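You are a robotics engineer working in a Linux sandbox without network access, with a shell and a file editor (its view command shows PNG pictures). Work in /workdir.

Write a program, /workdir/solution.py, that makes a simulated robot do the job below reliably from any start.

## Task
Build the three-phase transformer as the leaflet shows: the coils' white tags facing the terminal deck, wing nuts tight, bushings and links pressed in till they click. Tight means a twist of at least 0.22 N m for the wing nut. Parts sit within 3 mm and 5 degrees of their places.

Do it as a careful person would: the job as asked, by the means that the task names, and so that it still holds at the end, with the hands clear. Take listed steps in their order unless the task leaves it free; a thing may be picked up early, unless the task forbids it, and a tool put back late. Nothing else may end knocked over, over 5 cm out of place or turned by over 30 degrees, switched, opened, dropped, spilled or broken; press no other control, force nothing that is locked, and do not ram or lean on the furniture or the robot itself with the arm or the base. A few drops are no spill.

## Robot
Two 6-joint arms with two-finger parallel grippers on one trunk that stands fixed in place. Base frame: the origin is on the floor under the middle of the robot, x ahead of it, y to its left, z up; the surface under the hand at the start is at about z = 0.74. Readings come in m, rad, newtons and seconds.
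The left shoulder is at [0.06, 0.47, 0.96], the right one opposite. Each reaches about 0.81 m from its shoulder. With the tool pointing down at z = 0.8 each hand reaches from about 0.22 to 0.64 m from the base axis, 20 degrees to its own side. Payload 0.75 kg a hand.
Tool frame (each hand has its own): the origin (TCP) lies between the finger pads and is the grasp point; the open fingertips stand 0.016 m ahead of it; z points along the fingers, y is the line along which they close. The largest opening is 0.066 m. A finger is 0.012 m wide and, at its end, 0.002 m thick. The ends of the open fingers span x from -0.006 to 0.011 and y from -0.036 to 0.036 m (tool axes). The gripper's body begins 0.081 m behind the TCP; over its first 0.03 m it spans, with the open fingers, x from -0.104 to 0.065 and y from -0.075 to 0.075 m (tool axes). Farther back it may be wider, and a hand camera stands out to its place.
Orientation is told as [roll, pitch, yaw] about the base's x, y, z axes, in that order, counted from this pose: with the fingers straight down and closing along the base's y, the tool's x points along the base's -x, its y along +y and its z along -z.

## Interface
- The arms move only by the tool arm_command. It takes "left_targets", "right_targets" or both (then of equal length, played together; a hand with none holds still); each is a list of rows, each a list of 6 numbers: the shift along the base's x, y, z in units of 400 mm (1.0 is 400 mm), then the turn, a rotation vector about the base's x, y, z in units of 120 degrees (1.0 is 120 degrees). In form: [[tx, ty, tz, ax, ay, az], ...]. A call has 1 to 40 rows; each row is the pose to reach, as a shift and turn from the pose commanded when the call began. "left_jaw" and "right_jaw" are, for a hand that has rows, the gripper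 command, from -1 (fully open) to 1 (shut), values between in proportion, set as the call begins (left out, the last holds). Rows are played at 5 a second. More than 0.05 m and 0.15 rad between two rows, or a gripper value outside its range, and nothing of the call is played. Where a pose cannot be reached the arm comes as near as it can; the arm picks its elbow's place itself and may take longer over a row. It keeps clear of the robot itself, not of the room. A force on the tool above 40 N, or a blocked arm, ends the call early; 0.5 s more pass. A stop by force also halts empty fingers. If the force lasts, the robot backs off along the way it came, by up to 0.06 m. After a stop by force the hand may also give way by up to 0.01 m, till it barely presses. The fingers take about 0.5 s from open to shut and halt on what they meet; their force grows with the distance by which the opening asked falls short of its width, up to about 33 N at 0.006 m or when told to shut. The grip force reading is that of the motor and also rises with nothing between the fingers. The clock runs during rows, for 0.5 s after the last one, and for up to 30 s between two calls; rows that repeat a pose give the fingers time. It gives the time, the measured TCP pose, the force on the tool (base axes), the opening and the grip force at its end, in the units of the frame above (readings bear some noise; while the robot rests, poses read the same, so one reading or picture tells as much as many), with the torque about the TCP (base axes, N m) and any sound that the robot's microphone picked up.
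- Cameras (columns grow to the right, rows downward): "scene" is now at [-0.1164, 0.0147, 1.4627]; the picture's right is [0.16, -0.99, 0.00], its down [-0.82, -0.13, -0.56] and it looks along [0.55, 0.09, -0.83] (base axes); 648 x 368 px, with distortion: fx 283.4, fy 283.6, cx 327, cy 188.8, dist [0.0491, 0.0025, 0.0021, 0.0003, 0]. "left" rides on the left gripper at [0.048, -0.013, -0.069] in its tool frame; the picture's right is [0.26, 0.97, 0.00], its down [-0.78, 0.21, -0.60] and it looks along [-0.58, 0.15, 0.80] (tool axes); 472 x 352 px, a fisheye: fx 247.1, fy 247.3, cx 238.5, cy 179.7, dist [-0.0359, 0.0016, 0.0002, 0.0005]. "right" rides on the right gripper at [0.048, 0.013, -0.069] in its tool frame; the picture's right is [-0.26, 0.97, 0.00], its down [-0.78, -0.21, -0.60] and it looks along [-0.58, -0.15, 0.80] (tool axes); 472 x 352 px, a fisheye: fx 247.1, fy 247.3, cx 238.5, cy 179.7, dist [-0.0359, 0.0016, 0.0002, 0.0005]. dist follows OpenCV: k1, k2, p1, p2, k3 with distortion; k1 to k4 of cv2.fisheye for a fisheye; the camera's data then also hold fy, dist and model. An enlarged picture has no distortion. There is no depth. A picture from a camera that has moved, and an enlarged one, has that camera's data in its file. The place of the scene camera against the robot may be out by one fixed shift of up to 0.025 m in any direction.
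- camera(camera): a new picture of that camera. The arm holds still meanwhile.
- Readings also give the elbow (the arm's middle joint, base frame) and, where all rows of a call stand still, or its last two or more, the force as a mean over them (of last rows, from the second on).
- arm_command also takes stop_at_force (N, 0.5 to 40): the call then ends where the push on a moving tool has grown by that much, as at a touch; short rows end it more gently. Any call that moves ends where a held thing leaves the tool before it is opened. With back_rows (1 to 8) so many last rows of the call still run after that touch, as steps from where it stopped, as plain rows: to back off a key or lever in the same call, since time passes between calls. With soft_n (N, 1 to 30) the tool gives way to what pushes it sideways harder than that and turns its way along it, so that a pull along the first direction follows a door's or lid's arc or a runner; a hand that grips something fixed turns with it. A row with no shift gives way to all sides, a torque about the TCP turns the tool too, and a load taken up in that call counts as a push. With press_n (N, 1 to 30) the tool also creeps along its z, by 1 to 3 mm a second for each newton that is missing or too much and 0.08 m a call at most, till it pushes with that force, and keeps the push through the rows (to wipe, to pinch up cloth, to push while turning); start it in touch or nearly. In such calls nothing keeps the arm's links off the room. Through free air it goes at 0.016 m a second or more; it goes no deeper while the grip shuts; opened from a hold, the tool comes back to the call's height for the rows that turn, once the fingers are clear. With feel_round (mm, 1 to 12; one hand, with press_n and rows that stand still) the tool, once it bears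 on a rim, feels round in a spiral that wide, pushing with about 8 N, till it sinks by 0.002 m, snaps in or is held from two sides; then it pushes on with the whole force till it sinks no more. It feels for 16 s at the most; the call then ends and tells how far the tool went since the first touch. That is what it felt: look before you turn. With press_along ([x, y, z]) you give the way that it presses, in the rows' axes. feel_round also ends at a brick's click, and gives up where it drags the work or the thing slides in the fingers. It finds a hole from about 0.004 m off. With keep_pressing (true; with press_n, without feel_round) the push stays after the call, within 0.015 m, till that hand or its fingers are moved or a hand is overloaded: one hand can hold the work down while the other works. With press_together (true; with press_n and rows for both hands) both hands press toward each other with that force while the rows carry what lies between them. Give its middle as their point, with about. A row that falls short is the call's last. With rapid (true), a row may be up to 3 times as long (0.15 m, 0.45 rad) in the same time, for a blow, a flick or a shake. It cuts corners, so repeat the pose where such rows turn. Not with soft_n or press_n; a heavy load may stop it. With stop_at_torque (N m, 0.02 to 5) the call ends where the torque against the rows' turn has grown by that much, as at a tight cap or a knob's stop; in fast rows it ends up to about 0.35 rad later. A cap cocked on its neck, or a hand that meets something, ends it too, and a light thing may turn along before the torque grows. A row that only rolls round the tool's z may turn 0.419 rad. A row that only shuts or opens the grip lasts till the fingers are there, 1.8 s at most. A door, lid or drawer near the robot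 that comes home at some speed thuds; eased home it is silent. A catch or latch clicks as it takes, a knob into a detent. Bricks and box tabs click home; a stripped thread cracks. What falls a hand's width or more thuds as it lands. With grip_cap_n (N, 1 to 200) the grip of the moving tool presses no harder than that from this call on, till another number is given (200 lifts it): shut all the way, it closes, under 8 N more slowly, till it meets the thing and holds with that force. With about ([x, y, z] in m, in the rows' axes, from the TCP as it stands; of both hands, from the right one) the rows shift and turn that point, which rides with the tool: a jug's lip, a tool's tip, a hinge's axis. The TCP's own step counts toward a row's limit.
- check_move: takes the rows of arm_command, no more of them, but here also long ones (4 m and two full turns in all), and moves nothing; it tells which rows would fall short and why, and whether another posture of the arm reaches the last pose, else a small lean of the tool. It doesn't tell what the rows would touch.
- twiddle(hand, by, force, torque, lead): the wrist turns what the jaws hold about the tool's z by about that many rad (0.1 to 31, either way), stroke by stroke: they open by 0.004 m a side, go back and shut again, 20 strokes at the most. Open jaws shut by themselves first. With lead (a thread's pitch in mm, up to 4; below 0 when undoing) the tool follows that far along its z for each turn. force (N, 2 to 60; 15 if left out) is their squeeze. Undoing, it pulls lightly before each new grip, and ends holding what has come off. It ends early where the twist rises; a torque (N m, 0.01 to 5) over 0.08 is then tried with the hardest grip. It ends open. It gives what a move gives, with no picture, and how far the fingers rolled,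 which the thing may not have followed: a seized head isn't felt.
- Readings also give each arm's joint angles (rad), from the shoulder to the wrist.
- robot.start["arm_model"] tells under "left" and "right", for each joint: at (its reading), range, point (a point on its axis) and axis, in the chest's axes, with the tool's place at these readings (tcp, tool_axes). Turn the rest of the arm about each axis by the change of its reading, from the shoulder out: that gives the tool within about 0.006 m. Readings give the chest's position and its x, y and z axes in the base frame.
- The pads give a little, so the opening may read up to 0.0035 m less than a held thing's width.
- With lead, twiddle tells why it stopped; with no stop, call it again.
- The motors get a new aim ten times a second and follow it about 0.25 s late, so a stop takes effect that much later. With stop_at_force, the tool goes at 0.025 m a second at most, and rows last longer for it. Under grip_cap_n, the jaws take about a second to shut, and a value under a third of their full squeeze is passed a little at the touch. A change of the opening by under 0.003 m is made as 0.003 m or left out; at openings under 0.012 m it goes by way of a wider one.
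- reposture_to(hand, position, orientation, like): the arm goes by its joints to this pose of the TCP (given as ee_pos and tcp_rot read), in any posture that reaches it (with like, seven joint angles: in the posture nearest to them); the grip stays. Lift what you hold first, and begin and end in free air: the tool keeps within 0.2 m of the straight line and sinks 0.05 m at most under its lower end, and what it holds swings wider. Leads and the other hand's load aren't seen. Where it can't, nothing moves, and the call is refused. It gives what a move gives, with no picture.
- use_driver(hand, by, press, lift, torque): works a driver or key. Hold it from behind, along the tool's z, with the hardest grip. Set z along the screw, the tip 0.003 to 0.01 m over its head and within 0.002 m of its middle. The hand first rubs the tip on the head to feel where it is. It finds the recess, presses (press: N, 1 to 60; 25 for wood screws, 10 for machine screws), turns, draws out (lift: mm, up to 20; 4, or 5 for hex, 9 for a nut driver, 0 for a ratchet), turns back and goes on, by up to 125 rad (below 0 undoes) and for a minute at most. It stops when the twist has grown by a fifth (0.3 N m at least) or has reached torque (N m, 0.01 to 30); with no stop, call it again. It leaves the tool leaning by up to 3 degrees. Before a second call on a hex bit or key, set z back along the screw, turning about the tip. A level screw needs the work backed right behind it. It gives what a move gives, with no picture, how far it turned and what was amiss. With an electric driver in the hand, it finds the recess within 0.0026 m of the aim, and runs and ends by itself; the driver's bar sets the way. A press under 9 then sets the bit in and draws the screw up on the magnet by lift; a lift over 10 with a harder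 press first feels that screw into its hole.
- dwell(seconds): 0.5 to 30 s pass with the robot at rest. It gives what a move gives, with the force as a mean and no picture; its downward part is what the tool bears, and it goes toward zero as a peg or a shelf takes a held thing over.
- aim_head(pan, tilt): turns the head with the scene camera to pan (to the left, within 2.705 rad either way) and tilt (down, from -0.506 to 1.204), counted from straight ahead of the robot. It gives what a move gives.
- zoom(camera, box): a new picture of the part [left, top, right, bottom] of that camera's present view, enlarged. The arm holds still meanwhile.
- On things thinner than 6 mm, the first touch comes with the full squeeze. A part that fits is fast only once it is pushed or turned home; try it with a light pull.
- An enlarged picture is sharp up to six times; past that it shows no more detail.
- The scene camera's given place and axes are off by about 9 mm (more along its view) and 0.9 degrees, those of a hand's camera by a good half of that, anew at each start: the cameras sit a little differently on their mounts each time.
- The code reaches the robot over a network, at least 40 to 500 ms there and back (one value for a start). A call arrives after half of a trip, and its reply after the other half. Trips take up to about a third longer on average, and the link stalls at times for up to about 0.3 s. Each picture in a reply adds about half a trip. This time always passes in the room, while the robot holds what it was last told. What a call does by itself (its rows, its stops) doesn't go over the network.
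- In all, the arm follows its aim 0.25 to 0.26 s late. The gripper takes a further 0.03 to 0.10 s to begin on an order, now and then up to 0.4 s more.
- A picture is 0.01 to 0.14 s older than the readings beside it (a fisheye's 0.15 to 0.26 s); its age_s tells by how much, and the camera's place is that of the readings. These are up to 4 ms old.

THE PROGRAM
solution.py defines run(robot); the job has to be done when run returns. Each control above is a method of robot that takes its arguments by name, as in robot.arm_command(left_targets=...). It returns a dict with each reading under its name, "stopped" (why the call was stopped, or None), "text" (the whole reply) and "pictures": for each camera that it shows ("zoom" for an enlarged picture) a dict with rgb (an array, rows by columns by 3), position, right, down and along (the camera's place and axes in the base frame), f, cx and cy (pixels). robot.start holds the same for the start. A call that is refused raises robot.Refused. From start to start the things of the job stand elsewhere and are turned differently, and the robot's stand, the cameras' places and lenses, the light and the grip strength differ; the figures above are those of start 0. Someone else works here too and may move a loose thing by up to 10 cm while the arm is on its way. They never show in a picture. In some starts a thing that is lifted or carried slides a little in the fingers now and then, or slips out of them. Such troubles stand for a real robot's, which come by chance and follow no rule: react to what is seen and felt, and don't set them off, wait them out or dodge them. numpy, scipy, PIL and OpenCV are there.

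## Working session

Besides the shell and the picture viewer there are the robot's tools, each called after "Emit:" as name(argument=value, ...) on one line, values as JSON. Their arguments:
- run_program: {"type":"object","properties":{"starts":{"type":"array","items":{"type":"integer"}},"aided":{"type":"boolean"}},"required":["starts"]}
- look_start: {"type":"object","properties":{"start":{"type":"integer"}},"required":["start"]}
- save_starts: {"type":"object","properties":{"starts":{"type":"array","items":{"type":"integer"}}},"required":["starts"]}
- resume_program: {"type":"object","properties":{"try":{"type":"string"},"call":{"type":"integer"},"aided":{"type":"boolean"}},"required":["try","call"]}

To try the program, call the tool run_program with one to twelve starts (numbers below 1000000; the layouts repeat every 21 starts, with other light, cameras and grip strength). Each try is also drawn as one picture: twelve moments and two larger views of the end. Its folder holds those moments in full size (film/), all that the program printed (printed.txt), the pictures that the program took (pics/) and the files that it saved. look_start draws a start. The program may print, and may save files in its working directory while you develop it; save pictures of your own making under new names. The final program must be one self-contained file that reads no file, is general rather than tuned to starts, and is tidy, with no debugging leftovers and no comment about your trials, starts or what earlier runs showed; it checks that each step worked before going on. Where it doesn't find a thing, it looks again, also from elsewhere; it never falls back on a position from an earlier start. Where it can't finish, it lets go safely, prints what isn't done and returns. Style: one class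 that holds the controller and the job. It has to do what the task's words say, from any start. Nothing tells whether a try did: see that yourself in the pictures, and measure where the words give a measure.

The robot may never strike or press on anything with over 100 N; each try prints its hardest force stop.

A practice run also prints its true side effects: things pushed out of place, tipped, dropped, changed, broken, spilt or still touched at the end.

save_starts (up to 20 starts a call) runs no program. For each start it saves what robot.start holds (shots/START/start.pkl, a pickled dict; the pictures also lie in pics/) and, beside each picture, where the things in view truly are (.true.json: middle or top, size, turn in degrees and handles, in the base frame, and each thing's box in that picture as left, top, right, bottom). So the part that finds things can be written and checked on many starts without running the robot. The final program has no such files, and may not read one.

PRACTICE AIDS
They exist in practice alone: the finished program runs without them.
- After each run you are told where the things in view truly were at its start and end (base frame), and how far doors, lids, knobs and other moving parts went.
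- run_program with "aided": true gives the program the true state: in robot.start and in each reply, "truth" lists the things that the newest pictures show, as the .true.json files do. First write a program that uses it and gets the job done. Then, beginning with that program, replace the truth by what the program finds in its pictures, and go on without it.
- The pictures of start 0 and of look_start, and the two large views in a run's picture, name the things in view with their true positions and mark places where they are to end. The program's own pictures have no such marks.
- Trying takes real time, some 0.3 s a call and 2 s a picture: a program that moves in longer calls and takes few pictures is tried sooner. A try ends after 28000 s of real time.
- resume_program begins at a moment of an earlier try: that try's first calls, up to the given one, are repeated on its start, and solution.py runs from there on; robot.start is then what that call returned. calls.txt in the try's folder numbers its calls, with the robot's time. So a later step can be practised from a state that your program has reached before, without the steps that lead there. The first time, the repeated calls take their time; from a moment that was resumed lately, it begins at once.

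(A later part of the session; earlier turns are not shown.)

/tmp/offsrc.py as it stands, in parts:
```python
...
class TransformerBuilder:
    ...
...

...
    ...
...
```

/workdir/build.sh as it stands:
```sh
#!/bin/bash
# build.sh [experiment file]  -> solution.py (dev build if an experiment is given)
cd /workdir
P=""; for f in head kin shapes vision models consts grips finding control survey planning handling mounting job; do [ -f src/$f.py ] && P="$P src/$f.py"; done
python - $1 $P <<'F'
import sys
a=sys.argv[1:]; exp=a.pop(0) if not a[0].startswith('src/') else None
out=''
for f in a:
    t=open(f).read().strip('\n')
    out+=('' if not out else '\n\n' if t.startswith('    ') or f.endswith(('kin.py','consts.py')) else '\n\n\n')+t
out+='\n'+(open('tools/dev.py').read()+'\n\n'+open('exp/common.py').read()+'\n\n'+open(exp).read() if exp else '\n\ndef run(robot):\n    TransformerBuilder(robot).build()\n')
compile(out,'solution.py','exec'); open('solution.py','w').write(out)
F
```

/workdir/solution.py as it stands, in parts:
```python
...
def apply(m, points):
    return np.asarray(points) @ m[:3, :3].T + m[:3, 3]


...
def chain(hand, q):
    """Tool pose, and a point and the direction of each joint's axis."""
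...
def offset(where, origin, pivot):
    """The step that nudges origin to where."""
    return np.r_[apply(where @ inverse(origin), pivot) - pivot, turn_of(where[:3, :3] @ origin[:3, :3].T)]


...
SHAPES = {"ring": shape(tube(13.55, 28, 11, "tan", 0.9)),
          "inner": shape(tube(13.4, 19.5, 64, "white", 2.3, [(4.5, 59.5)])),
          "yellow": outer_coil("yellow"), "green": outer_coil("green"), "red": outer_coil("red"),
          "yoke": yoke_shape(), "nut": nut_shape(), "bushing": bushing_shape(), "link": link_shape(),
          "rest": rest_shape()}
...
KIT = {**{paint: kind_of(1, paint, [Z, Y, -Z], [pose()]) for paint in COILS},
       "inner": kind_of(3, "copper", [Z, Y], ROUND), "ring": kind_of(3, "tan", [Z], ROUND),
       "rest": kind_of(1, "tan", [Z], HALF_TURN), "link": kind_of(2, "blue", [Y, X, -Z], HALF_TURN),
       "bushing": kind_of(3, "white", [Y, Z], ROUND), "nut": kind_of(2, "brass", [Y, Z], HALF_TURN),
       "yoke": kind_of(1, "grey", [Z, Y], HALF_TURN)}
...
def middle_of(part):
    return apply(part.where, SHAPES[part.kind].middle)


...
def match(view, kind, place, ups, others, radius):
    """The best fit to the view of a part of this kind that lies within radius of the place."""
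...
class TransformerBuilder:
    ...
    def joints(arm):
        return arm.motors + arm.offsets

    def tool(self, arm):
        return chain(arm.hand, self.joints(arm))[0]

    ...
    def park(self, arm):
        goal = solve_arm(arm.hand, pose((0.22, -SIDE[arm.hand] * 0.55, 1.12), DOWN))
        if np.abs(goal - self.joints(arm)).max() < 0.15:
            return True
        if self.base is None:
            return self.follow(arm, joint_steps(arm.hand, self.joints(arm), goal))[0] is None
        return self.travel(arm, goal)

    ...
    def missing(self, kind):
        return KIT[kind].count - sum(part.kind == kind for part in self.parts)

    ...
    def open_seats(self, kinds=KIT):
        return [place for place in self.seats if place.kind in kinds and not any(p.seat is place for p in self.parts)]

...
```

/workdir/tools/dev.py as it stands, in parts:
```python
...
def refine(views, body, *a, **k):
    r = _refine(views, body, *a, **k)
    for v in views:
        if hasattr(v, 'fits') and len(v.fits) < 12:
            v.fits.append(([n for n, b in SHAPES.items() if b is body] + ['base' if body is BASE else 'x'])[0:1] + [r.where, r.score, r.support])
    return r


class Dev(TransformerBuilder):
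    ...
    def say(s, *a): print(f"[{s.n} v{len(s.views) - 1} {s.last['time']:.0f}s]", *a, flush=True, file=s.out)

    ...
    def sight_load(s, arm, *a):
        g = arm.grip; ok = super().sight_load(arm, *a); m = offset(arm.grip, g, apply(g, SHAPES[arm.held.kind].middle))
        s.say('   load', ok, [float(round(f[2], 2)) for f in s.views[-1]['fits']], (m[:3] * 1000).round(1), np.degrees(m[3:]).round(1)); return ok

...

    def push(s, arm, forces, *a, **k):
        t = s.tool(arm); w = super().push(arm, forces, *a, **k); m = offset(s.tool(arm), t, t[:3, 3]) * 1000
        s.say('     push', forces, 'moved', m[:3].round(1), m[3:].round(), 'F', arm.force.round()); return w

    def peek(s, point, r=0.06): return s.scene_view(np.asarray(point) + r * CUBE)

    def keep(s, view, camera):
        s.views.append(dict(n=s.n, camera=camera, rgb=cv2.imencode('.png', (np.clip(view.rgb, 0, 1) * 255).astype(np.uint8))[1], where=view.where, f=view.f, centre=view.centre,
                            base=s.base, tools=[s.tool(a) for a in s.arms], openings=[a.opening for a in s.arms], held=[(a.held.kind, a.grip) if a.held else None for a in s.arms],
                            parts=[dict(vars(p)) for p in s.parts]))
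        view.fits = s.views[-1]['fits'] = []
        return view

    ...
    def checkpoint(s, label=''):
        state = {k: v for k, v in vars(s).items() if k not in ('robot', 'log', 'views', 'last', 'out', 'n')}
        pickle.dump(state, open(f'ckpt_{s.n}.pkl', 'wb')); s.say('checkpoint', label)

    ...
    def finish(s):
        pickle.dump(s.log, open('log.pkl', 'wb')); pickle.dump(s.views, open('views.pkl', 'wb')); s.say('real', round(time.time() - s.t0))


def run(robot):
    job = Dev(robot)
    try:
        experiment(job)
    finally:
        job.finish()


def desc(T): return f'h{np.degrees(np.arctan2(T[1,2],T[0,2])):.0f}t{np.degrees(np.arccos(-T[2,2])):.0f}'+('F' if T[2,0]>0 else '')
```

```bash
    fit = refine(views, body, start, expected, prior + np.outer(axis, axis) * 1e5 * (kind in TURNED), others, reaches)
    angle, tag = tag_turn(views[0], body, fit.where, others) if kind in COILS else (0, 0)
    if tag > 0.3:
        spun = pose(rotation=spin(2, angle))
        other = refine(views, body, fit.where @ spun, expected @ spun, prior + np.outer(axis, axis) * 1e3, others,
                       reaches[-4:])
        fit = other if other.score > fit.score - 0.04 else fit
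    fit.kind, fit.tag = kind, tag
    return fit


'''+t[b:]
t=t.replace('fit = fit_part(view, kind, where, where,','fit = fit_part([view], kind, where, where,')
open(F,'w').write(t)
G='src/grips.py'
sub(G,'''    return SimpleNamespace(kind=kind, where=where, rise=(entry - z) * MM, releases=ways,
                           mouth=((LIMB_TOP if x == 0 and z < LIMB_TOP else entry) - z) * MM,
                           copies=np.array(ROUND) if yaw is None else KIT[kind].copies)''','''    mouth = z + 64 if kind in COILS else LIMB_TOP if kind in ("ring", "inner") else entry
    return SimpleNamespace(kind=kind, where=where, rise=(entry - z) * MM, mouth=(mouth - z) * MM, releases=ways,
                           copies=np.array(ROUND) if yaw is None else KIT[kind].copies,
                           fast=kind not in ("nut", "bushing", "link"))''')
P='src/planning.py'
sub(P,'''        costs = np.array([awkwardness(hand, tools) + awkwardness(hand, pose(rise * Z) @ tools) for hand in SIDE]) / 2
''','''        costs = np.array([(awkwardness(hand, tools) + awkwardness(hand, pose(rise * Z) @ tools)) / 2
                          + heaviness(hand, part.kind, where) for hand in SIDE])
''')
sub(P,'''a.least + b.least + grips.costs for a, b''','''a.least + b.least + extra for a, b''')
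sub(P,'''        grips, things = grips_of(part.kind), self.things(part)
''','''        grips, things = grips_of(part.kind), self.things(part)
        extra = grips.costs + self.doubts[part.kind]
''')
sub(P,'''                    chosen.append((arm, tool, width))''','''                    chosen.append((arm, tool, grip))''')
sub(P,'''                (arm, take, width), end = chosen[0], ways[best][1]
                return SimpleNamespace(cost=min(totals), part=part, arm=arm, take=take, put=chosen[1][1], width=width,
                                       aside=0.0, end=end.where, release=end.release, rough=False)''','''                (arm, take, grip), end = chosen[0], ways[best][1]
                return SimpleNamespace(cost=min(totals), part=part, arm=arm, take=take, put=chosen[1][1], grip=grip,
                                       width=grips.widths[grip], aside=0.0, end=end.where, release=end.release)''')
sub(P,'''                        best = SimpleNamespace(cost=cost, part=part, arm=arm, take=tool, width=width, aside=aside,
                                               release=None, rough=True)''','''                        best = SimpleNamespace(cost=cost, part=part, arm=arm, take=tool, grip=None, width=width,
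                                               aside=aside, release=None)''')
sub(P,'''        start, goals = self.station(part, part.where), self.seat_stations(part, place)''','''        start, goals = self.station(part, part.where, self.lift_for(part)), self.seat_stations(part, place)''')
sub(P,'''    def crowding(''','''    def lift_for(self, part):
        """How far the part has to rise before it can be carried off."""
        if part.perch is None:
            return LIFT
        return max((self.base @ part.perch.where - part.where)[2, 3] + part.perch.rise, 0) + HOVER

    def crowding(''')
sub(P,'''            effort = awkwardness(arm.hand, np.array([put, pose(LIFT * Z) @ put])).mean()
''','''            effort = awkwardness(arm.hand, np.array([put, pose(LIFT * Z) @ put])).mean()
            effort += heaviness(arm.hand, part.kind, end)
''')
sub(P,'''        parts = self.loose(place.kind)
''','''        parts = [part for part in self.loose() if part.perch is place] or self.loose(place.kind)
''')
sub(P,'''if p is not part and p.kind != "rest"]''','''if p is not part and p.kind != "rest" and p.perch is None]''')
sub('src/consts.py','''def require(''','''def heaviness(hand, kind, where):
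    """The cost of holding a heavy part far out."""
    return 2 * WEIGHTS.get(kind, 0.0) * max(np.linalg.norm((where[:3, 3] - SHOULDER[hand])[:2]) - 0.54, 0)


def require(''')
S='src/survey.py'
t=open(S).read()
a=t.index('    def gather(')
t=t[:a]+'''    def forget(self, part):
        self.parts = [p for p in self.parts if p is not part]

    def gather(self, views):
        """Add the parts that these views show and that are not known yet."""
        for usual, kind in product((True, False), KIT):
            if self.missing(kind):
                others = self.blockers() + [(*fixture, 0.0) for fixture in self.fixtures]
                false = [where for name, where in self.phantoms if name == kind]
                for fit in seek(views, kind, self.missing(kind) + len(false), self.top, others,
                                KIT[kind].ups[:1] if usual else KIT[kind].ups):
                    if self.missing(kind) and sum(np.linalg.norm(middle_of(fit) - where) < 0.012 for where in false) < 2:
                        self.parts.append(SimpleNamespace(kind=kind, where=fit.where, perch=None, seat=None))

    def survey(self):
        """Look over the whole table from the head and bring the list of loose parts up to date."""
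        for arm in self.arms:
            self.park(arm)
        views = [self.scene_view(np.array(list(product(xs, (y - 0.22, y + 0.22), (TABLE, TABLE + 0.06)))))
                 for xs in ((0.18, 0.52), (0.46, 0.82)) for y in (-0.51, -0.17, 0.17, 0.51)]
        if self.top is None:
            self.top = table_top(views)
        for part in self.loose():
            body, others, middle = SHAPES[part.kind], self.blockers(part), middle_of(part)
            view = max(views, key=lambda v: (v.size / 2 - np.abs(project(v, middle)[0] - v.size / 2)).min())
            found = refine([view], body, part.where, part.where, belief(3, 3), others, (6, 4, 3, 3))
            if found.score < 0.45 and found.count > 0.4 * len(outline(view, body, part.where).index):
                self.forget(part)
        self.gather(views)

    def search(self, kinds):
        """Look from the hands, behind the base first, till no part of these kinds is missing."""
        points = [apply(self.base, (0.075, y, 0)) for y in (-0.07, 0.07)]
        points += [np.array([x, y, TABLE]) for y in (-0.17, -0.44, 0.17, 0.44) for x in (0.62, 0.36)]
        known, self.fixtures = self.fixtures, self.fixtures + [(CLUTTER, pose())]
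        for point in points:
            if not any(map(self.missing, kinds)):
                break
            arm, other = sorted(self.arms, key=lambda arm: SIDE[arm.hand] * point[1])
            self.park(other)
            self.set_jaws(arm, WIDEST)
            postures = self.outlooks(arm, point, (-0.6, 0.7))
            slants = [unit((chain(arm.hand, q)[0] @ arm.lens)[:3, 3] - point)[2] for q in postures]
            if slants and self.travel(arm, postures[np.argmax(slants)], 0.025):
                self.gather([self.hand_view(arm, point + CUBE * (0.14, 0.15, 0))])
        self.fixtures = known
'''
open(S,'w').write(t)
E
cat > src/handling.py <<'E'
    # ------------------------------------------------------------ picking up

    def sight_part(self, arm, part, radius):
        """Fit a loose part to a picture from the hand."""
        body, others = SHAPES[part.kind], self.blockers(part)
        view = self.hand_view(arm, middle_of(part) + (body.reach * 0.7 + radius) * CUBE)
        return max((fit_part([view], part.kind, start, part.where, belief((8, 8, 2), (2, 2, 15)), others,
                             (16, 12, 8, 6, 4, 3)) for start in (slide(view, body, part.where, radius, others)[0], part.where)),
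                   key=lambda fit: fit.score)

    def sight_load(self, arm):
        """Find how the held part sits in the fingers; False if the pictures don't show it there."""
        kind, body = arm.held.kind, SHAPES[arm.held.kind]
        frame = apply(self.tool(arm) @ arm.grip, body.middle + (body.corners - body.middle) * 1.3)
        views = [self.hand_view(arm, frame)] + ([self.scene_view(frame)] if kind == "yoke" else [])
        tool, others = self.tool(arm), [(fingers_shape(round(arm.opening / MM)), self.tool(arm), 0.0007)]
        expected, prior = tool @ arm.grip, belief((4, 1, 4), (2, 10, 2), tool[:3, :3])
        starts = [expected] + [slide(view, body, expected, 0.008, others)[0] for view in views]
        for widely in (False, True):
            found = max((fit_part(views, kind, start, expected, prior, others, (20, 14, 10, 7, 5, 4, 3)) for start in starts),
                        key=lambda fit: fit.score)
            if found.score > (0.4 if widely else 0.55):
                arm.grip = inverse(tool) @ found.where
                return True
            swung = [nudged(expected, np.r_[0, 0, 0, angle * tool[:3, 1]], apply(tool, 0.008 * Z))
                     for angle in (-0.5, -0.25, 0.25, 0.5)]
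            starts = [found.where] + [slide(views[0], body, where, 0.008, others)[0] for where in swung]
        return False

    def open_from(self, arm, tool, width, part):
        """Open the fingers wider than the width, by as much as the things round this tool pose leave room for."""
        spare = self.room(arm, solve_arm(arm.hand, tool), min(width + 0.008, WIDEST), self.things(part), 0.008)[0]
        self.set_jaws(arm, min(width + 0.008 + max(spare, 0), WIDEST))

    def hoist(self, arm, height):
        """Raise the tool by that much."""
        top = self.tool(arm)[2, 3] + height
        for _ in range(3):
            if self.tool(arm)[2, 3] < top - 0.006:
                self.glide(arm, pose((top - self.tool(arm)[2, 3]) * Z) @ self.tool(arm), 0.008)
        require(self.tool(arm)[2, 3] > top - 0.012, "the hand did not rise")

    def pick(self, move):
        """Take and lift a part as planned; False if it lies otherwise than the plan thought."""
        arm, part, planned = move.arm, move.part, move.part.where
        middle = SHAPES[part.kind].middle
        self.open_from(arm, move.take, move.width + 2 * abs(move.aside), part)
        require(self.travel(arm, solve_arm(arm.hand, move.take @ pose(-STAND_OFF * Z))), "no way to the part")
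        for radius, back in ((0.015, 0.02), (0.004, 0.0)):
            found = self.sight_part(arm, part, radius)
            if found.score < 0.4 and back:
                self.phantoms.append((part.kind, middle_of(part)))
                self.forget(part)
                raise RuntimeError("the part is not where it was seen")
            part.where = found.where if found.score > 0.4 else part.where
            change = offset(part.where, planned, apply(planned, middle))
            if np.linalg.norm(change[:3]) > 0.008 or abs(change[5]) > 0.15:
                return False
            goal = nudged(move.take, change * [1, 1, 1, 0, 0, 1], apply(planned, middle))
            require(self.glide(arm, goal @ pose(-back * Z), 0.008), "the hand was stopped on its way in")
        if np.linalg.norm((goal - self.tool(arm))[:3, 3]) > 0.003:
            self.glide(arm, goal, touching=True)
        grip, wanted = inverse(self.tool(arm)) @ part.where, inverse(move.take @ pose(-move.aside * Y)) @ planned
        grip[1, 3] += (apply(wanted, middle) - apply(grip, middle))[1]
        self.set_jaws(arm, 0.0)
        slack = 0.005 if move.grip is None else 0.0
        require(max(move.width - 0.0045 - slack, 0.002) < arm.opening < move.width + 0.003 + slack, "the grip is not sound")
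        arm.held, arm.grip = part, grip
        self.hoist(arm, self.lift_for(part))
        part.perch = None
        require(self.sight_load(arm) or move.release is None, "the part does not sit right in the fingers")
        return True

    # ------------------------------------------------------------ setting down

    @staticmethod
    def tool_for(arm, where, tool, copies):
        """The tool pose near the given one that brings the held part to this pose, or to one that looks the same."""
        twist = (inverse(where) @ tool @ arm.grip)[:2, :2]
        yaw, step = np.arctan2(twist[1, 0] - twist[0, 1], np.trace(twist)), 2 * np.pi / len(copies)
        yaw = yaw if len(copies) > 2 else np.round(yaw / step) * step
        return where @ pose(rotation=spin(2, yaw)) @ inverse(arm.grip)

    def let_go(self, arm):
        """Open the fingers and draw back along them."""
        part, tool = arm.held, self.tool(arm)
        part.where, arm.held = tool @ arm.grip, None
        self.open_from(arm, tool, arm.opening + 0.002, part)
        self.back_off(arm)

    def back_off(self, arm):
        return any(self.glide(arm, self.tool(arm) @ pose(-share * STAND_OFF * Z), 0.008) for share in (1, 0.6))

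    def set_down(self, move):
        """Put the held part on the table where the plan wants it."""
        arm, part = move.arm, move.part
        goal = self.tool_for(arm, move.end, move.put, KIT[part.kind].copies)
        if np.isinf(self.crowding(arm, self.things(part), pose(0.003 * Z) @ goal, move.width)):
            goal = move.put
        require(self.travel(arm, solve_arm(arm.hand, pose(LIFT * Z) @ goal)), "no way to the free place")
        self.sight_load(arm)
        lowest = apply(goal @ arm.grip, SHAPES[part.kind].corners)[:, 2].min() - TABLE
        goal = pose(-min(lowest, self.room(arm, solve_arm(arm.hand, goal), arm.opening, [], 0.001)[1] + 0.001) * Z) @ goal
        self.glide(arm, pose(0.006 * Z) @ goal)
        self.glide(arm, pose(-0.001 * Z) @ goal, 0.003, touching=True)
        self.let_go(arm)
        part.where = move.end
        found = self.sight_part(arm, part, 0.015)
        require(found.score > 0.4, "the part does not stand as it was put down")
        part.where = found.where

    def put_away(self, arm):
        """Get rid of what the hand holds by putting it on a free place, upright or the way it hangs."""
        part = arm.held
        part.where = self.tool(arm) @ arm.grip
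        move = SimpleNamespace(part=part, arm=arm, take=self.tool(arm), width=arm.opening, aside=0.0)
        ups = [spin(2, yaw) @ up for up in KIT[part.kind].ups for yaw in np.arange(24) * np.pi / 12
               if yaw == 0 or part.kind in TURNED or np.isclose(yaw, np.pi)]
        ups.sort(key=lambda up: -up @ part.where[2, :3])
        lies = [resting(part.kind, up, np.zeros(2), 0.0) for up in ups[:3]]
        require(any(self.choose_spot(move, [lie]) for lie in lies + [part.where]), "no room to put the part down")
        self.set_down(move)
E
cat > src/mounting.py <<'E'
    # ------------------------------------------------------------ putting parts on the base

    def sight_seat(self, arm, place):
        """The base's pose as the hand's camera sees it round this seat."""
        middle = apply(self.base @ place.where, (0, 0, place.mouth / 2 - 0.015))
        view = self.hand_view(arm, middle + 0.38 * np.linalg.norm(middle - (self.tool(arm) @ arm.lens)[:3, 3]) * CUBE)
        found = refine([view], BASE, self.base, self.base, belief(1.5, 0.5), self.blockers(BASE), (12, 9, 6, 4, 3, 3))
        return found.where if found.score > 0.4 and found.support > 25 else self.base

    def height(self, arm, goal):
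        return self.tool(arm)[2, 3] - goal[2, 3]

    def press(self, arm, goal, forces, floor=-1.0):
        """Bear down over the goal with these forces in turn; True once the part snaps or sinks below the floor."""
        aim, heard = goal.copy(), len(self.sounds)
        for force in forces:
            aim[:2, 3] += np.clip(0.5 * (goal - self.tool(arm))[:2, 3], -0.0006, 0.0006)
            aim[2, 3] = self.tool(arm)[2, 3]
            stopped = self.follow(arm, [solve_arm(arm.hand, aim)], press=force, touching=True, rest=2)
            home = self.height(arm, goal) < floor or any("snap" in s or "click" in s for s in self.sounds[heard:])
            if home or stopped:
                break
        for share in (0.5, 0.01):
            self.follow(arm, [self.joints(arm)], press=share * force, touching=True, rest=0)
        return home

    def thread(self, move, place, depth):
        """Get the held part that deep into the mouth of its seat; returns the tool's pose with the part fully home."""
        arm, way = move.arm, move.release.where
        put = pose(-move.release.gap * Z) @ move.put
        goal = self.tool_for(arm, self.base @ way, put, place.copies)
        heavy = self.overtaxed(arm, solve_arm(arm.hand, pose(place.rise * Z) @ goal), 0.3)
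        inward = unit((SHOULDER[arm.hand] - goal[:3, 3]) * [1, 1, 0]) * heavy
        hover = pose((place.rise + HOVER) * Z + 0.007 * inward) @ goal
        require(self.travel(arm, solve_arm(arm.hand, hover)), "no way to the seat")
        if heavy or place.rise > place.mouth:
            require(self.sight_load(arm), "the part does not sit right in the fingers")
            goal = self.tool_for(arm, self.base @ way, put, place.copies)
        for attempt in range(9):
            self.glide(arm, pose((place.mouth + 0.007) * Z + 0.002 * inward) @ goal, 0.006)
            require(self.sight_load(arm), "the part does not sit right in the fingers")
            goal = self.tool_for(arm, self.sight_seat(arm, place) @ way, put, place.copies)
            aside = pose(spin(2, 2.4 * attempt) @ X * 0.0007 * np.sqrt(max(attempt - 1, 0)))
            for _ in range(3):
                require(self.glide(arm, pose((place.mouth + 0.003) * Z) @ aside @ goal, 0.005), "the seat is out of reach")
                if np.linalg.norm((aside @ goal - self.tool(arm))[:2, 3]) < 0.0009:
                    break
            self.glide(arm, pose((place.mouth - depth - 0.002) * Z) @ aside @ goal, 0.003, touching=True)
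            floor = place.mouth - depth
            if self.height(arm, goal) < floor or self.press(arm, aside @ goal, (3, 6), floor):
                return goal
        raise RuntimeError("the part does not go in")

    def slip_on(self, move, place):
        """Lower a ring, a coil or the yoke onto the limbs as far as the hand can go, and let it go."""
        arm, gap = move.arm, move.release.gap
        goal = self.thread(move, place, min(0.005, place.mouth - gap - 0.002))
        self.glide(arm, pose((gap + 0.001) * Z) @ goal, 0.005, touching=True)
        floor = min(gap + 0.005, place.mouth - 0.003)
        require(self.height(arm, goal) < floor or self.press(arm, goal, (3, 6), floor)
                or self.height(arm, goal) < place.mouth - 0.01, "the part does not slide down")
        self.let_go(arm)

    def press_in(self, move, place):
        """Press a bushing or a link home till it clicks, and let it go."""
        heard = len(self.sounds)
        goal = self.thread(move, place, 0.003)
        if not any("snap" in sound for sound in self.sounds[heard:]):
            self.press(move.arm, goal, np.arange(4, 30, 3))
        self.let_go(move.arm)
        place.fast = "snap" in "".join(self.sounds[heard:]).split("pop")[-1]

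    # ------------------------------------------------------------ wing nuts

    def swing(self, arm, tool, pivot, angle):
        """Tool poses that turn this one about the upright through the pivot by the angle, or as far as the arm can."""
        tools, things = [tool], self.things()
        while (len(tools) - 1) * 0.07 < abs(angle):
            ahead = nudged(tools[-1], np.r_[0, 0, 0, 0, 0, np.sign(angle) * 0.07], pivot)
            step = np.abs(solve_arm(arm.hand, ahead) - solve_arm(arm.hand, tools[-1])).max()
            if (awkwardness(arm.hand, np.array([ahead, pose(0.025 * Z) @ ahead])).max() > 1.2 or step > 0.4
                    or self.room(arm, solve_arm(arm.hand, ahead), 0.046, things, 0.002)[0] < 0):
                break
            tools.append(ahead)
        return tools

    def start_nut(self, move, place):
        """Set a wing nut on its stud and give it a first turn."""
        arm, pivot = move.arm, (self.base @ place.where)[:3, 3]
        move.put = self.swing(arm, pose(0.005 * Z) @ move.put, pivot, 0.7)[-1]
        goal = self.thread(move, place, 0.002)
        start = pose((self.height(arm, goal) - 0.002) * Z) @ goal
        self.follow(arm, list(solve_arm(arm.hand, np.array(self.swing(arm, start, pivot, -1.6)))), touching=True)
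        self.let_go(arm)

    def best_stroke(self, nut, pivot):
        """The arm, headings and postures of the longest clockwise stroke of the fingers round a nut."""
        things, offers = self.things(nut), []
        for arm, tilt, rise, flip in product(self.arms, np.radians(np.arange(30, 60, 5)), (0, 0.4), (0, np.pi)):
            radial = np.arctan2(*(pivot - SHOULDER[arm.hand])[1::-1])
            turns = np.radians(np.arange(78, -79, -6))
            tools = (pose(pivot + 0.015 * Z, aimed(radial + turns, np.minimum(tilt + rise * np.abs(turns), 1.25))
                          @ spin(2, flip)) @ pose((-0.0025, 0, -0.004)))
            q = solve_arm(arm.hand, tools)
            costs = awkwardness(arm.hand, tools, 0.06)
            good = np.isfinite(costs) & (q[:, 2] - ELBOW_SET > 0.38)
            for i in np.nonzero(good)[0]:
                good[i] = self.room(arm, q[i], 0.048, things, 0.002)[0] > 0
            joined = good[1:] & good[:-1] & (np.abs(np.diff(q, axis=0)).max(1) < 0.6)
            run = max(np.split(np.arange(len(turns)), np.nonzero(~joined)[0] + 1), key=len)
            if len(run) > 3:
                offers.append((min(len(run), 22) - 3 * costs[run].mean() - 8 * rise - 2 * tilt - flip, arm,
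                               radial + turns[run], q[run]))
        require(offers, "the nut is out of reach")
        return max(offers, key=lambda offer: offer[0])[1:]

    def sight_nut(self, arm, nut):
        """Find the turn and the height of a nut on its stud; True if the hand's camera shows it."""
        view, others = self.hand_view(arm, middle_of(nut) + 0.022 * CUBE), self.blockers(nut)
        starts = [nut.where @ pose(rotation=spin(2, yaw)) for yaw in np.arange(8) * np.pi / 8]
        found = max((fit_part([view], "nut", start, start, belief((1, 1, 2), (1, 1, 20)), others, (24, 16, 10, 6, 4, 3))
                     for start in starts), key=lambda fit: fit.score)
        if found.score > 0.4:
            nut.where = found.where
        return found.score > 0.4

    def twist(self, arm):
        """The twist with which the hand turns what it grips clockwise."""
        return arm.torque[2]

    def stroke(self, arm, postures):
        """Grip the nut and turn it through these postures, or till it is tight; returns the greatest twist."""
        self.set_jaws(arm, 0.0)
        most, fine = self.twist(arm), [q for a, b in zip(postures, postures[1:]) for q in ((a + b) / 2, b)]
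        if most < 0.2:
            self.follow(arm, list(postures), touching=True, stop_at_torque=0.25)
            most = self.twist(arm)
        reached = np.argmin(np.linalg.norm(np.array(fine) - self.joints(arm), axis=1))
        for q in fine[reached + 1:]:
            if most >= TIGHT or self.follow(arm, [q], touching=True, rest=2):
                break
            most = max(most, self.twist(arm))
        self.set_jaws(arm, 0.048)
        return most

    def run_down(self, nut, place):
        """Turn a nut that sits on its stud down, stroke by stroke, till it is tight."""
        home = self.base @ place.where
        arm, headings, postures = self.best_stroke(nut, home[:3, 3])
        for other in self.arms:
            require(other is arm or self.park(other), "the other arm is in the way")
        at = len(postures) // 2
        self.set_jaws(arm, 0.048)
        tool = chain(arm.hand, postures[at])[0]
        require(self.travel(arm, solve_arm(arm.hand, pose(0.025 * Z) @ tool)) and self.glide(arm, tool, 0.008), "no way to the nut")
        turned, lost = 0.0, 0
        while turned < 22 * np.pi and not place.fast:
            lost = 0 if self.sight_nut(arm, nut) else lost + 1
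            require(lost < 3, "the nut is not on its stud")
            wings = wrap(2 * (np.arctan2(nut.where[1, 0], nut.where[0, 0]) - headings)) / 2
            first = np.argmin((wings[:-3] > -1.25) & (wings[:-3] < -0.35))
            at = np.argmin(np.linalg.norm(postures - self.joints(arm), axis=1))
            self.follow(arm, list(postures[np.linspace(at, first, abs(at - first) + 1).round().astype(int)]))
            twist = self.stroke(arm, postures[first:])
            turned += max(headings[first] - headings[-1], 1.0)
            place.fast = twist > TIGHT - 0.05 and self.sight_nut(arm, nut) and (nut.where - home)[2, 3] < 0.0015
        self.glide(arm, pose(0.025 * Z) @ self.tool(arm), 0.008)
        require(place.fast, "the nut does not come tight")
E
cat > src/job.py <<'E'
    # ------------------------------------------------------------ the job

    def inspect(self, place, part=None):
        """Look at a seat from the head and note the part that is on it; True if that part is well in its place."""
        kind, body, home = place.kind, SHAPES[place.kind], self.base @ place.where
        for arm in self.arms:
            self.park(arm)
        view = self.scene_view(apply(home, body.middle) + (body.reach + 0.02) * CUBE + place.rise / 2 * Z)
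        others, prior = self.blockers(part), belief((0.8, 0.8, 4), (3, 3, 15))
        starts = [pose(height * Z, spin(2, yaw)) for height in np.arange(0, place.rise + 0.003, 0.005)
                  for yaw in (np.arange(6) * np.pi / 6 if kind == "nut" else [0])]
        fits = [fit_part([view], kind, home @ start, home @ start, prior, others, (8, 6, 4, 3, 3)) for start in starts]
        found = max(fits, key=lambda fit: fit.score - 0.05 * ((fit.where - home)[2, 3] > 0.003))
        self.forget(part)
        if found.score < 0.45:
            return False
        error = offset(found.where, home, apply(home, body.middle))
        well = (np.linalg.norm(error[:3]) < 0.0025 and np.arccos(min(found.where[2, 2], 1)) < np.radians(4)
                and (len(place.copies) > 2 or abs(error[5]) < np.radians(3)) and (kind not in COILS or found.tag > 0.3))
        self.parts.append(SimpleNamespace(kind=kind, where=found.where, perch=place,
                                          seat=place if well and place.fast else None))
        return well and place.fast

    def carry_out(self, move, place=None):
        """Make a planned move, with the other arm out of the way; True if it ends on the seat."""
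        for arm in self.arms:
            require(arm is move.arm or self.park(arm), "the other arm is in the way")
        if not self.pick(move):
            return False
        if move.release is None:
            self.set_down(move)
            return False
        try:
            {"nut": self.start_nut, "bushing": self.press_in, "link": self.press_in}.get(place.kind, self.slip_on)(move, place)
        finally:
            part = move.part
            if move.arm.held and np.linalg.norm((self.tool(move.arm) @ move.arm.grip - move.end)[:2, 3]) < 0.02:
                part.where, part.perch = self.tool(move.arm) @ move.arm.grip, place
                self.hoist(move.arm, self.lift_for(part))
                part.perch = None
        if place.kind == "nut":
            move.part.perch = place
            self.run_down(move.part, place)
        return True

    def recover(self, place):
        """After a step has failed: empty the hands, and look again where everything is."""
        for arm in self.arms:
            if arm.held:
                try:
                    self.put_away(arm)
                except RuntimeError as trouble:
                    require(arm.held is None, str(trouble))
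            elif not self.parked(arm):
                self.open_from(arm, self.tool(arm), arm.opening, None)
                self.back_off(arm)
        self.survey()
        perched = [part for part in self.loose() if part.perch is place]
        if place and (perched or self.missing(place.kind)):
            self.inspect(place, *perched)

    def fill(self, place):
        """Bring a part to this seat and make it fast there, trying again in other ways if need be."""
        for _ in range(14):
            move = None
            try:
                if not self.loose(place.kind):
                    self.survey()
                    self.search([place.kind])
                move = self.next_move(place)
                require(move, "no part is within reach")
                if self.carry_out(move, place):
                    require(self.inspect(place, move.part), "the part does not sit right")
            except RuntimeError as trouble:
                print(f"{place.kind}: {trouble}")
                if move and move.grip is not None:
                    self.doubts[move.part.kind][move.grip] += 1.0
                self.recover(place)
            if any(part.seat is place for part in self.parts):
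                return
        raise RuntimeError(f"a {place.kind} could not be fitted")

    def clear_base(self):
        """Move the parts to roomier places that would be hard to take once the build has grown."""
        for _ in range(8):
            hemmed = [part for part in self.loose() if part.kind != "rest" and self.hemmed_in(part)]
            move = next(filter(None, map(self.plan_shift, hemmed)), None)
            if move is None:
                return
            try:
                self.carry_out(move)
            except RuntimeError as trouble:
                print(f"{move.part.kind}: {trouble}")
                self.recover(None)

    def build(self):
        try:
            require(self.calibrate(), "the base was not found")
            self.survey()
            self.search([kind for kind in KIT if kind != "rest"])
            self.clear_base()
            for place in self.seats:
                self.fill(place)
        except (RuntimeError, self.robot.Refused) as trouble:
            print(f"Stopped: {trouble}")
        for arm in self.arms:
            self.park(arm)
        left = [place.kind for place in self.open_seats()]
        print(f"Not done: {', '.join(left)}" if left else "The transformer is built.")
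E
python - <<'E'
def sub(f,a,b,n=1):
    t=open(f).read(); assert t.count(a)>=1,(f,a); open(f,'w').write(t.replace(a,b,n))
sub('/workdir/src/control.py','''    def park(self, arm):
        goal = solve_arm(arm.hand, pose((0.22, -SIDE[arm.hand] * 0.55, 1.12), DOWN))
        if np.abs(goal - self.joints(arm)).max() < 0.15:
            return True
''','''    def parked(self, arm):
        return np.abs(PARKED[arm.hand] - self.joints(arm)).max() < 0.15

    def park(self, arm):
        goal = PARKED[arm.hand]
        if self.parked(arm):
            return True
''')
sub('/workdir/src/consts.py','''RELAY_COST''','''PARKED = {hand: solve_arm(hand, pose((0.22, -side * 0.55, 1.12), DOWN)) for hand, side in SIDE.items()}
RELAY_COST''')
sub('/workdir/src/consts.py','''def heaviness''','''def heaviness''')
E
sed -i 's/, seat=None) for p in P\]/, seat=None, perch=None) for p in P]/; s/,seat=None) for p in P\]/,seat=None,perch=None) for p in P]/' tools/off.py; sed -i 's/if m.rough:/if m.grip is None:/' tools/pl1.py; cd tools; (python pl1.py 0 2 4 6 8 & python pl1.py 1 3 5 7 9; wait) 2>&1 | cut -c1-330
```

```text
1 rinv0 rinv1d15 rinv2 inn0 inn0 innv0 grev2 yelv2 red0 yok1(h90t15F L0 b0.69) nut0 nutv0 bus0 bus0 bus0 lin1 lin[R lin 0.8 h48t10F r-6 w45]0 t26
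0 EARLY red:red7.0 rin2d15 rin0 rinv0 inn3d30 inn1 innv1 grev1 yel3d15 red0 yok1(h90t45 L0 b0.71) nut0 nut1 bus0 bus0 bus[R bus 0.5 h63t16F r-16 w27]0 lin0 lin0 t60
3 rin1d15 rinv2d15 rinv0 inn0 inn1 inn[R inn 0.9 h-24t61 r1 w38]0 grev1 yelv2d15 redv0 yokv2(h90t55 L0 b0.51) nut0 nutv0 bus0 bus0 bus0 lin0 lin1 t35
2 rin0 rin0 rin2d15 inn0 inn0 inn0 gre1 yel3d30 red1 yok[R yok 1.5 h70t51 r-7 w25]2(h-90t25 L0 b0.56) nutv0 nutv0 bus0 busv0 busv0 linv0 linv0 t24
5 rinv2d15 rin0 rinv0 inn1 inn1 innv1 gre2d15 yel2 red2d30 yokv2(h90t55 L0 b0.61) nut0 nut0 bus0 bus0 bus1 lin0 lin0 t37
7 rin1d15 rin0 rinv0 inn1 inn1 innv0 grev1 yel1 redv0 yok[R yok 1.2 h62t38 r-6 w24]1(h90t45 L0 b0.71) nut0 nut0 bus0 bus0 bus0 lin0 lin0 t10
4 rin4d60 rin1d15 rinv0 inn1 inn1 innv1 gre4d30 yel3d15 redv1 yok[R yok 1.9 h17t26F r26 w26]14d24(h80t56 L15 b0.41) nut0 nut0 bus0 bus0 bus0 lin0 linv0 t33
9 rin1d15 rin0 rin4d60 inn0 inn0 inn0 gre2 yel1 red2d15 yokv9d19(h87t55 L5 b0.40) nut0 nut0 bus0 bus1 busv0 lin0 lin0 t18
6 rin1d15 rin0 rinv0 inn0 inn0 inn2d15 grev1 yel1 redv1 yok[R yok 1.7 h71t49 r-22 w26]v2(h-90t55 L0 b0.55) nut0 nut0 bus0 bus1 busv0 lin1 linv0 t16
8 rin1d15 rin0 rinv0 inn0 inn0 inn2d15 grev1 yel1 red3d15 yok[R yok 2.4 h-14t42F r-26 w27]9d19(h87t55 L5 b0.40) nut0 nut0 bus0 bus0 bus0 linv0 lin t15
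```

```bash
cd /workdir && python - <<'E'
t=open('tools/dev.py').read()
a=t.index('    def push('); b=t.index('    def peek(')
t=t[:a]+'''    def press(s, arm, goal, forces, *a, **k):
        s.say('    press from', round(s.height(arm, goal) * 1000, 1)); s.ref = goal
        w = super().press(arm, goal, forces, *a, **k); s.say('    press', w, 'to', round(s.height(arm, goal) * 1000, 1)); return w

    def follow(s, arm, path, press=0.0, **k):
        r = super().follow(arm, path, press=press, **k)
        if press > 0.9 and k.get('rest'):
            m = offset(s.tool(arm), s.ref, s.ref[:3, 3]) * 1000; s.say('       push', press, m[:3].round(1), m[3:].round(), 'F', arm.force.round(), 'w', round(arm.opening * 1000, 1))
        return r

    def ease_shoulder(s, arm, *a):
        q = s.joints(arm); ok = super().ease_shoulder(arm, *a); s.say('   ease', ok, s.joints(arm) - q, 'strength', round(arm.strength, 1)); return ok

    def carry_out(s, m, place=None):
        s.checkpoint()
        s.say('MOVE', m.part.kind, m.arm.hand, 'rough' if m.grip is None else f'seat d{m.release.gap*1000:.0f} L{m.release.lean}' if m.release else 'relay', f'{m.cost:.1f}', (middle_of(m.part) * 1000).round(), desc(m.take), desc(m.put), (m.end[:3, 3] * 1000).round(), f'w{m.width*1000:.0f} a{m.aside*1000:.0f}')
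        return super().carry_out(m, place)

    def set_jaws(s, arm, opening):
        super().set_jaws(arm, opening)
        if opening == 0: s.say('     shut w', round(arm.opening * 1000, 1), 'g', s.last[arm.hand + '_gripper_force'], 'T', arm.torque)

    def best_stroke(s, *a):
        s.checkpoint('nut on'); r = super().best_stroke(*a); s.say('   sweep', r[0].hand, round(np.degrees(r[1][0] - r[1][-1])), [desc(chain(r[0].hand, r[2][i])[0]) for i in (0, len(r[2]) // 2, -1)]); return r

    def sight_nut(s, arm, nut):
        ok = super().sight_nut(arm, nut); s.say('    nut', ok, round(max(f[2] for f in s.views[-1]['fits']), 2), 'yaw', round(np.degrees(np.arctan2(nut.where[1, 0], nut.where[0, 0]))) % 180, 'z', round((nut.where[2, 3] - 0.873) * 1000, 1), s.true_of('nut', middle_of(nut))); return ok

    def stroke(s, arm, postures):
        n = s.n; r = super().stroke(arm, postures); s.say('    stroke', len(postures) * 6 - 6, 'twist', r, 'calls', s.n - n); return r

    def true_of(s, kind, near):
        T = [t for t in getattr(s, 'truth', []) if dict(green='green outer', yellow='yellow outer', red='red outer').get(kind, kind) in t['name'] and np.linalg.norm(np.array(t['centre']) - near) < 0.03]
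        return [('TRUE', [round(c * 1000) for c in t['centre']], t['yaw'], t.get('tilt')) for t in T]

    def inspect(s, place, part=None):
        ok = super().inspect(place, part); home = s.base @ place.where; p = [p for p in s.parts if p.perch is place]
        m = offset(p[-1].where, home, middle_of(p[-1])) if p else np.zeros(6)
        s.say('INSPECT', place.kind, ok, round(max(f[2] for f in s.views[-1]['fits']), 2), (m[:3] * 1000).round(1), np.degrees(m[3:]).round(1), s.true_of(place.kind, apply(home, SHAPES[place.kind].middle))); return ok

    def survey(s):
        super().survey(); s.say('SURVEY missing', [k for k in KIT if s.missing(k)])

    def search(s, kinds):
        n = len(s.views); super().search(kinds)
        if len(s.views) > n: s.say('SEARCH', len(s.views) - n, 'missing', [k for k in KIT if s.missing(k)])

    def recover(s, place):
        s.tries = getattr(s, 'tries', 0) + 1; super().recover(place)
        if s.tries > 3: raise RuntimeError('dev: enough tries')

    def fill(s, place):
        s.tries = 0
        try: super().fill(place)
        except RuntimeError as e:
            s.say('GAVE UP', place.kind, e)
            if place.kind in ('yoke',): s.seats = [p for p in s.seats if p.kind != 'nut' or p is place]; s.skip = 'nut'
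            if any(a.held for a in s.arms): raise

'''+t[b:]
t=t.replace('''def run(robot):
    job = Dev(robot)
''','''def run(robot):
    global print
    job = Dev(robot); plain = print

    def print(*a, **k):
        if 'file' not in k: job.say('TROUBLE', *a)
        plain(*a, **k)
''').replace("global print\n    job = Dev(robot); plain = print","global print\n    import builtins\n    job = Dev(robot); plain = builtins.print")
t=t.replace("len(v.fits) < 12","len(v.fits) < 80").replace("s.say('checkpoint', label)","label and s.say('checkpoint', label)")
t=t.replace("[float(round(f[2], 2)) for f in s.views[-1]['fits']]","round(max(f[2] for f in s.views[-1]['fits']), 2), len(s.views[-1]['fits'])")
t=t.replace("            if place.kind in ('yoke',): s.seats = [p for p in s.seats if p.kind != 'nut' or p is place]; s.skip = 'nut'\n","")
t=t.replace("    def fill(s, place):\n        s.tries = 0\n","    def fill(s, place):\n        s.tries = 0\n        if place.kind == 'nut' and s.open_seats(['yoke']): return\n")
t=t.replace("parts=[dict(vars(p)) for p in s.parts]","parts=[dict(kind=p.kind, where=p.where) for p in s.parts]")
t=t.replace("'robot', 'log', 'views', 'last', 'out', 'n')","'robot', 'log', 'views', 'last', 'out', 'n', 'truth')")
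t=t.replace("    finally:\n        job.finish()","    except Exception:\n        import traceback; job.say('CRASH', traceback.format_exc()[-700:]); raise\n    finally:\n        job.finish()")
open('tools/dev.py','w').write(t)
E
cat > exp/common.py <<'E'
def go_on(s, kinds=KIT):
    for place in s.open_seats(kinds): s.fill(place)
    for arm in s.arms: s.park(arm)
E
cat > exp/full.py <<'E'
def experiment(s):
    s.build()
E
cat > tools/rep.py <<'E'
"""rep.py run-number [starts]: compact report"""
import sys,glob,re
for d in sorted(glob.glob(f'/workdir/runs/{int(sys.argv[1]):03d}_start*'),key=lambda d:int(d.split('start')[1])):
    if len(sys.argv)>2 and d.split('start')[1] not in sys.argv[2:]: continue
    try: L=open(d+'/say.txt').read().split('\n')
    except FileNotFoundError: continue
    out=[]
    for l in L:
        m=re.match(r'\[(\d+) v(-?\d+) (\d+)s\] (.*)',l)
        if not m:
            if l.strip(): out.append('\n'+l[:150])
            continue
        n,v,t,x=m.groups()
        if x.startswith('MOVE'): w=x.split(); out.append({'rough':'R','relay':'v','seat':''}[w[3]]+(w[1][:3] if w[3]!='relay' else ''))
        elif x.startswith('INSPECT'): out.append('ok' if ' True ' in x else f'\n  <{n} v{v} {x[:130]}>')
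        elif x.startswith(('TROUBLE','GAVE','CRASH','SEARCH')) or (x.startswith('SURVEY') and '[]' not in x): out.append(f'\n  <{n} v{v} {x[:110]}>')
        elif 'robot:' in x and 'snap' not in x and 'torque' not in x: out.append(f'[{n}:'+re.sub(r'stopped in row \d+ \(\w+ hand\): |the commanded.*','',x.split("['")[1] if "['" in x else x)[:48]+']')
        elif x.startswith('real'): out.append(f'| {t}s {x}')
    print(d.split('/')[-1],' '.join(out))
E
./build.sh exp/full.py && python -c "
import solution"
```

```text
(no output)
```

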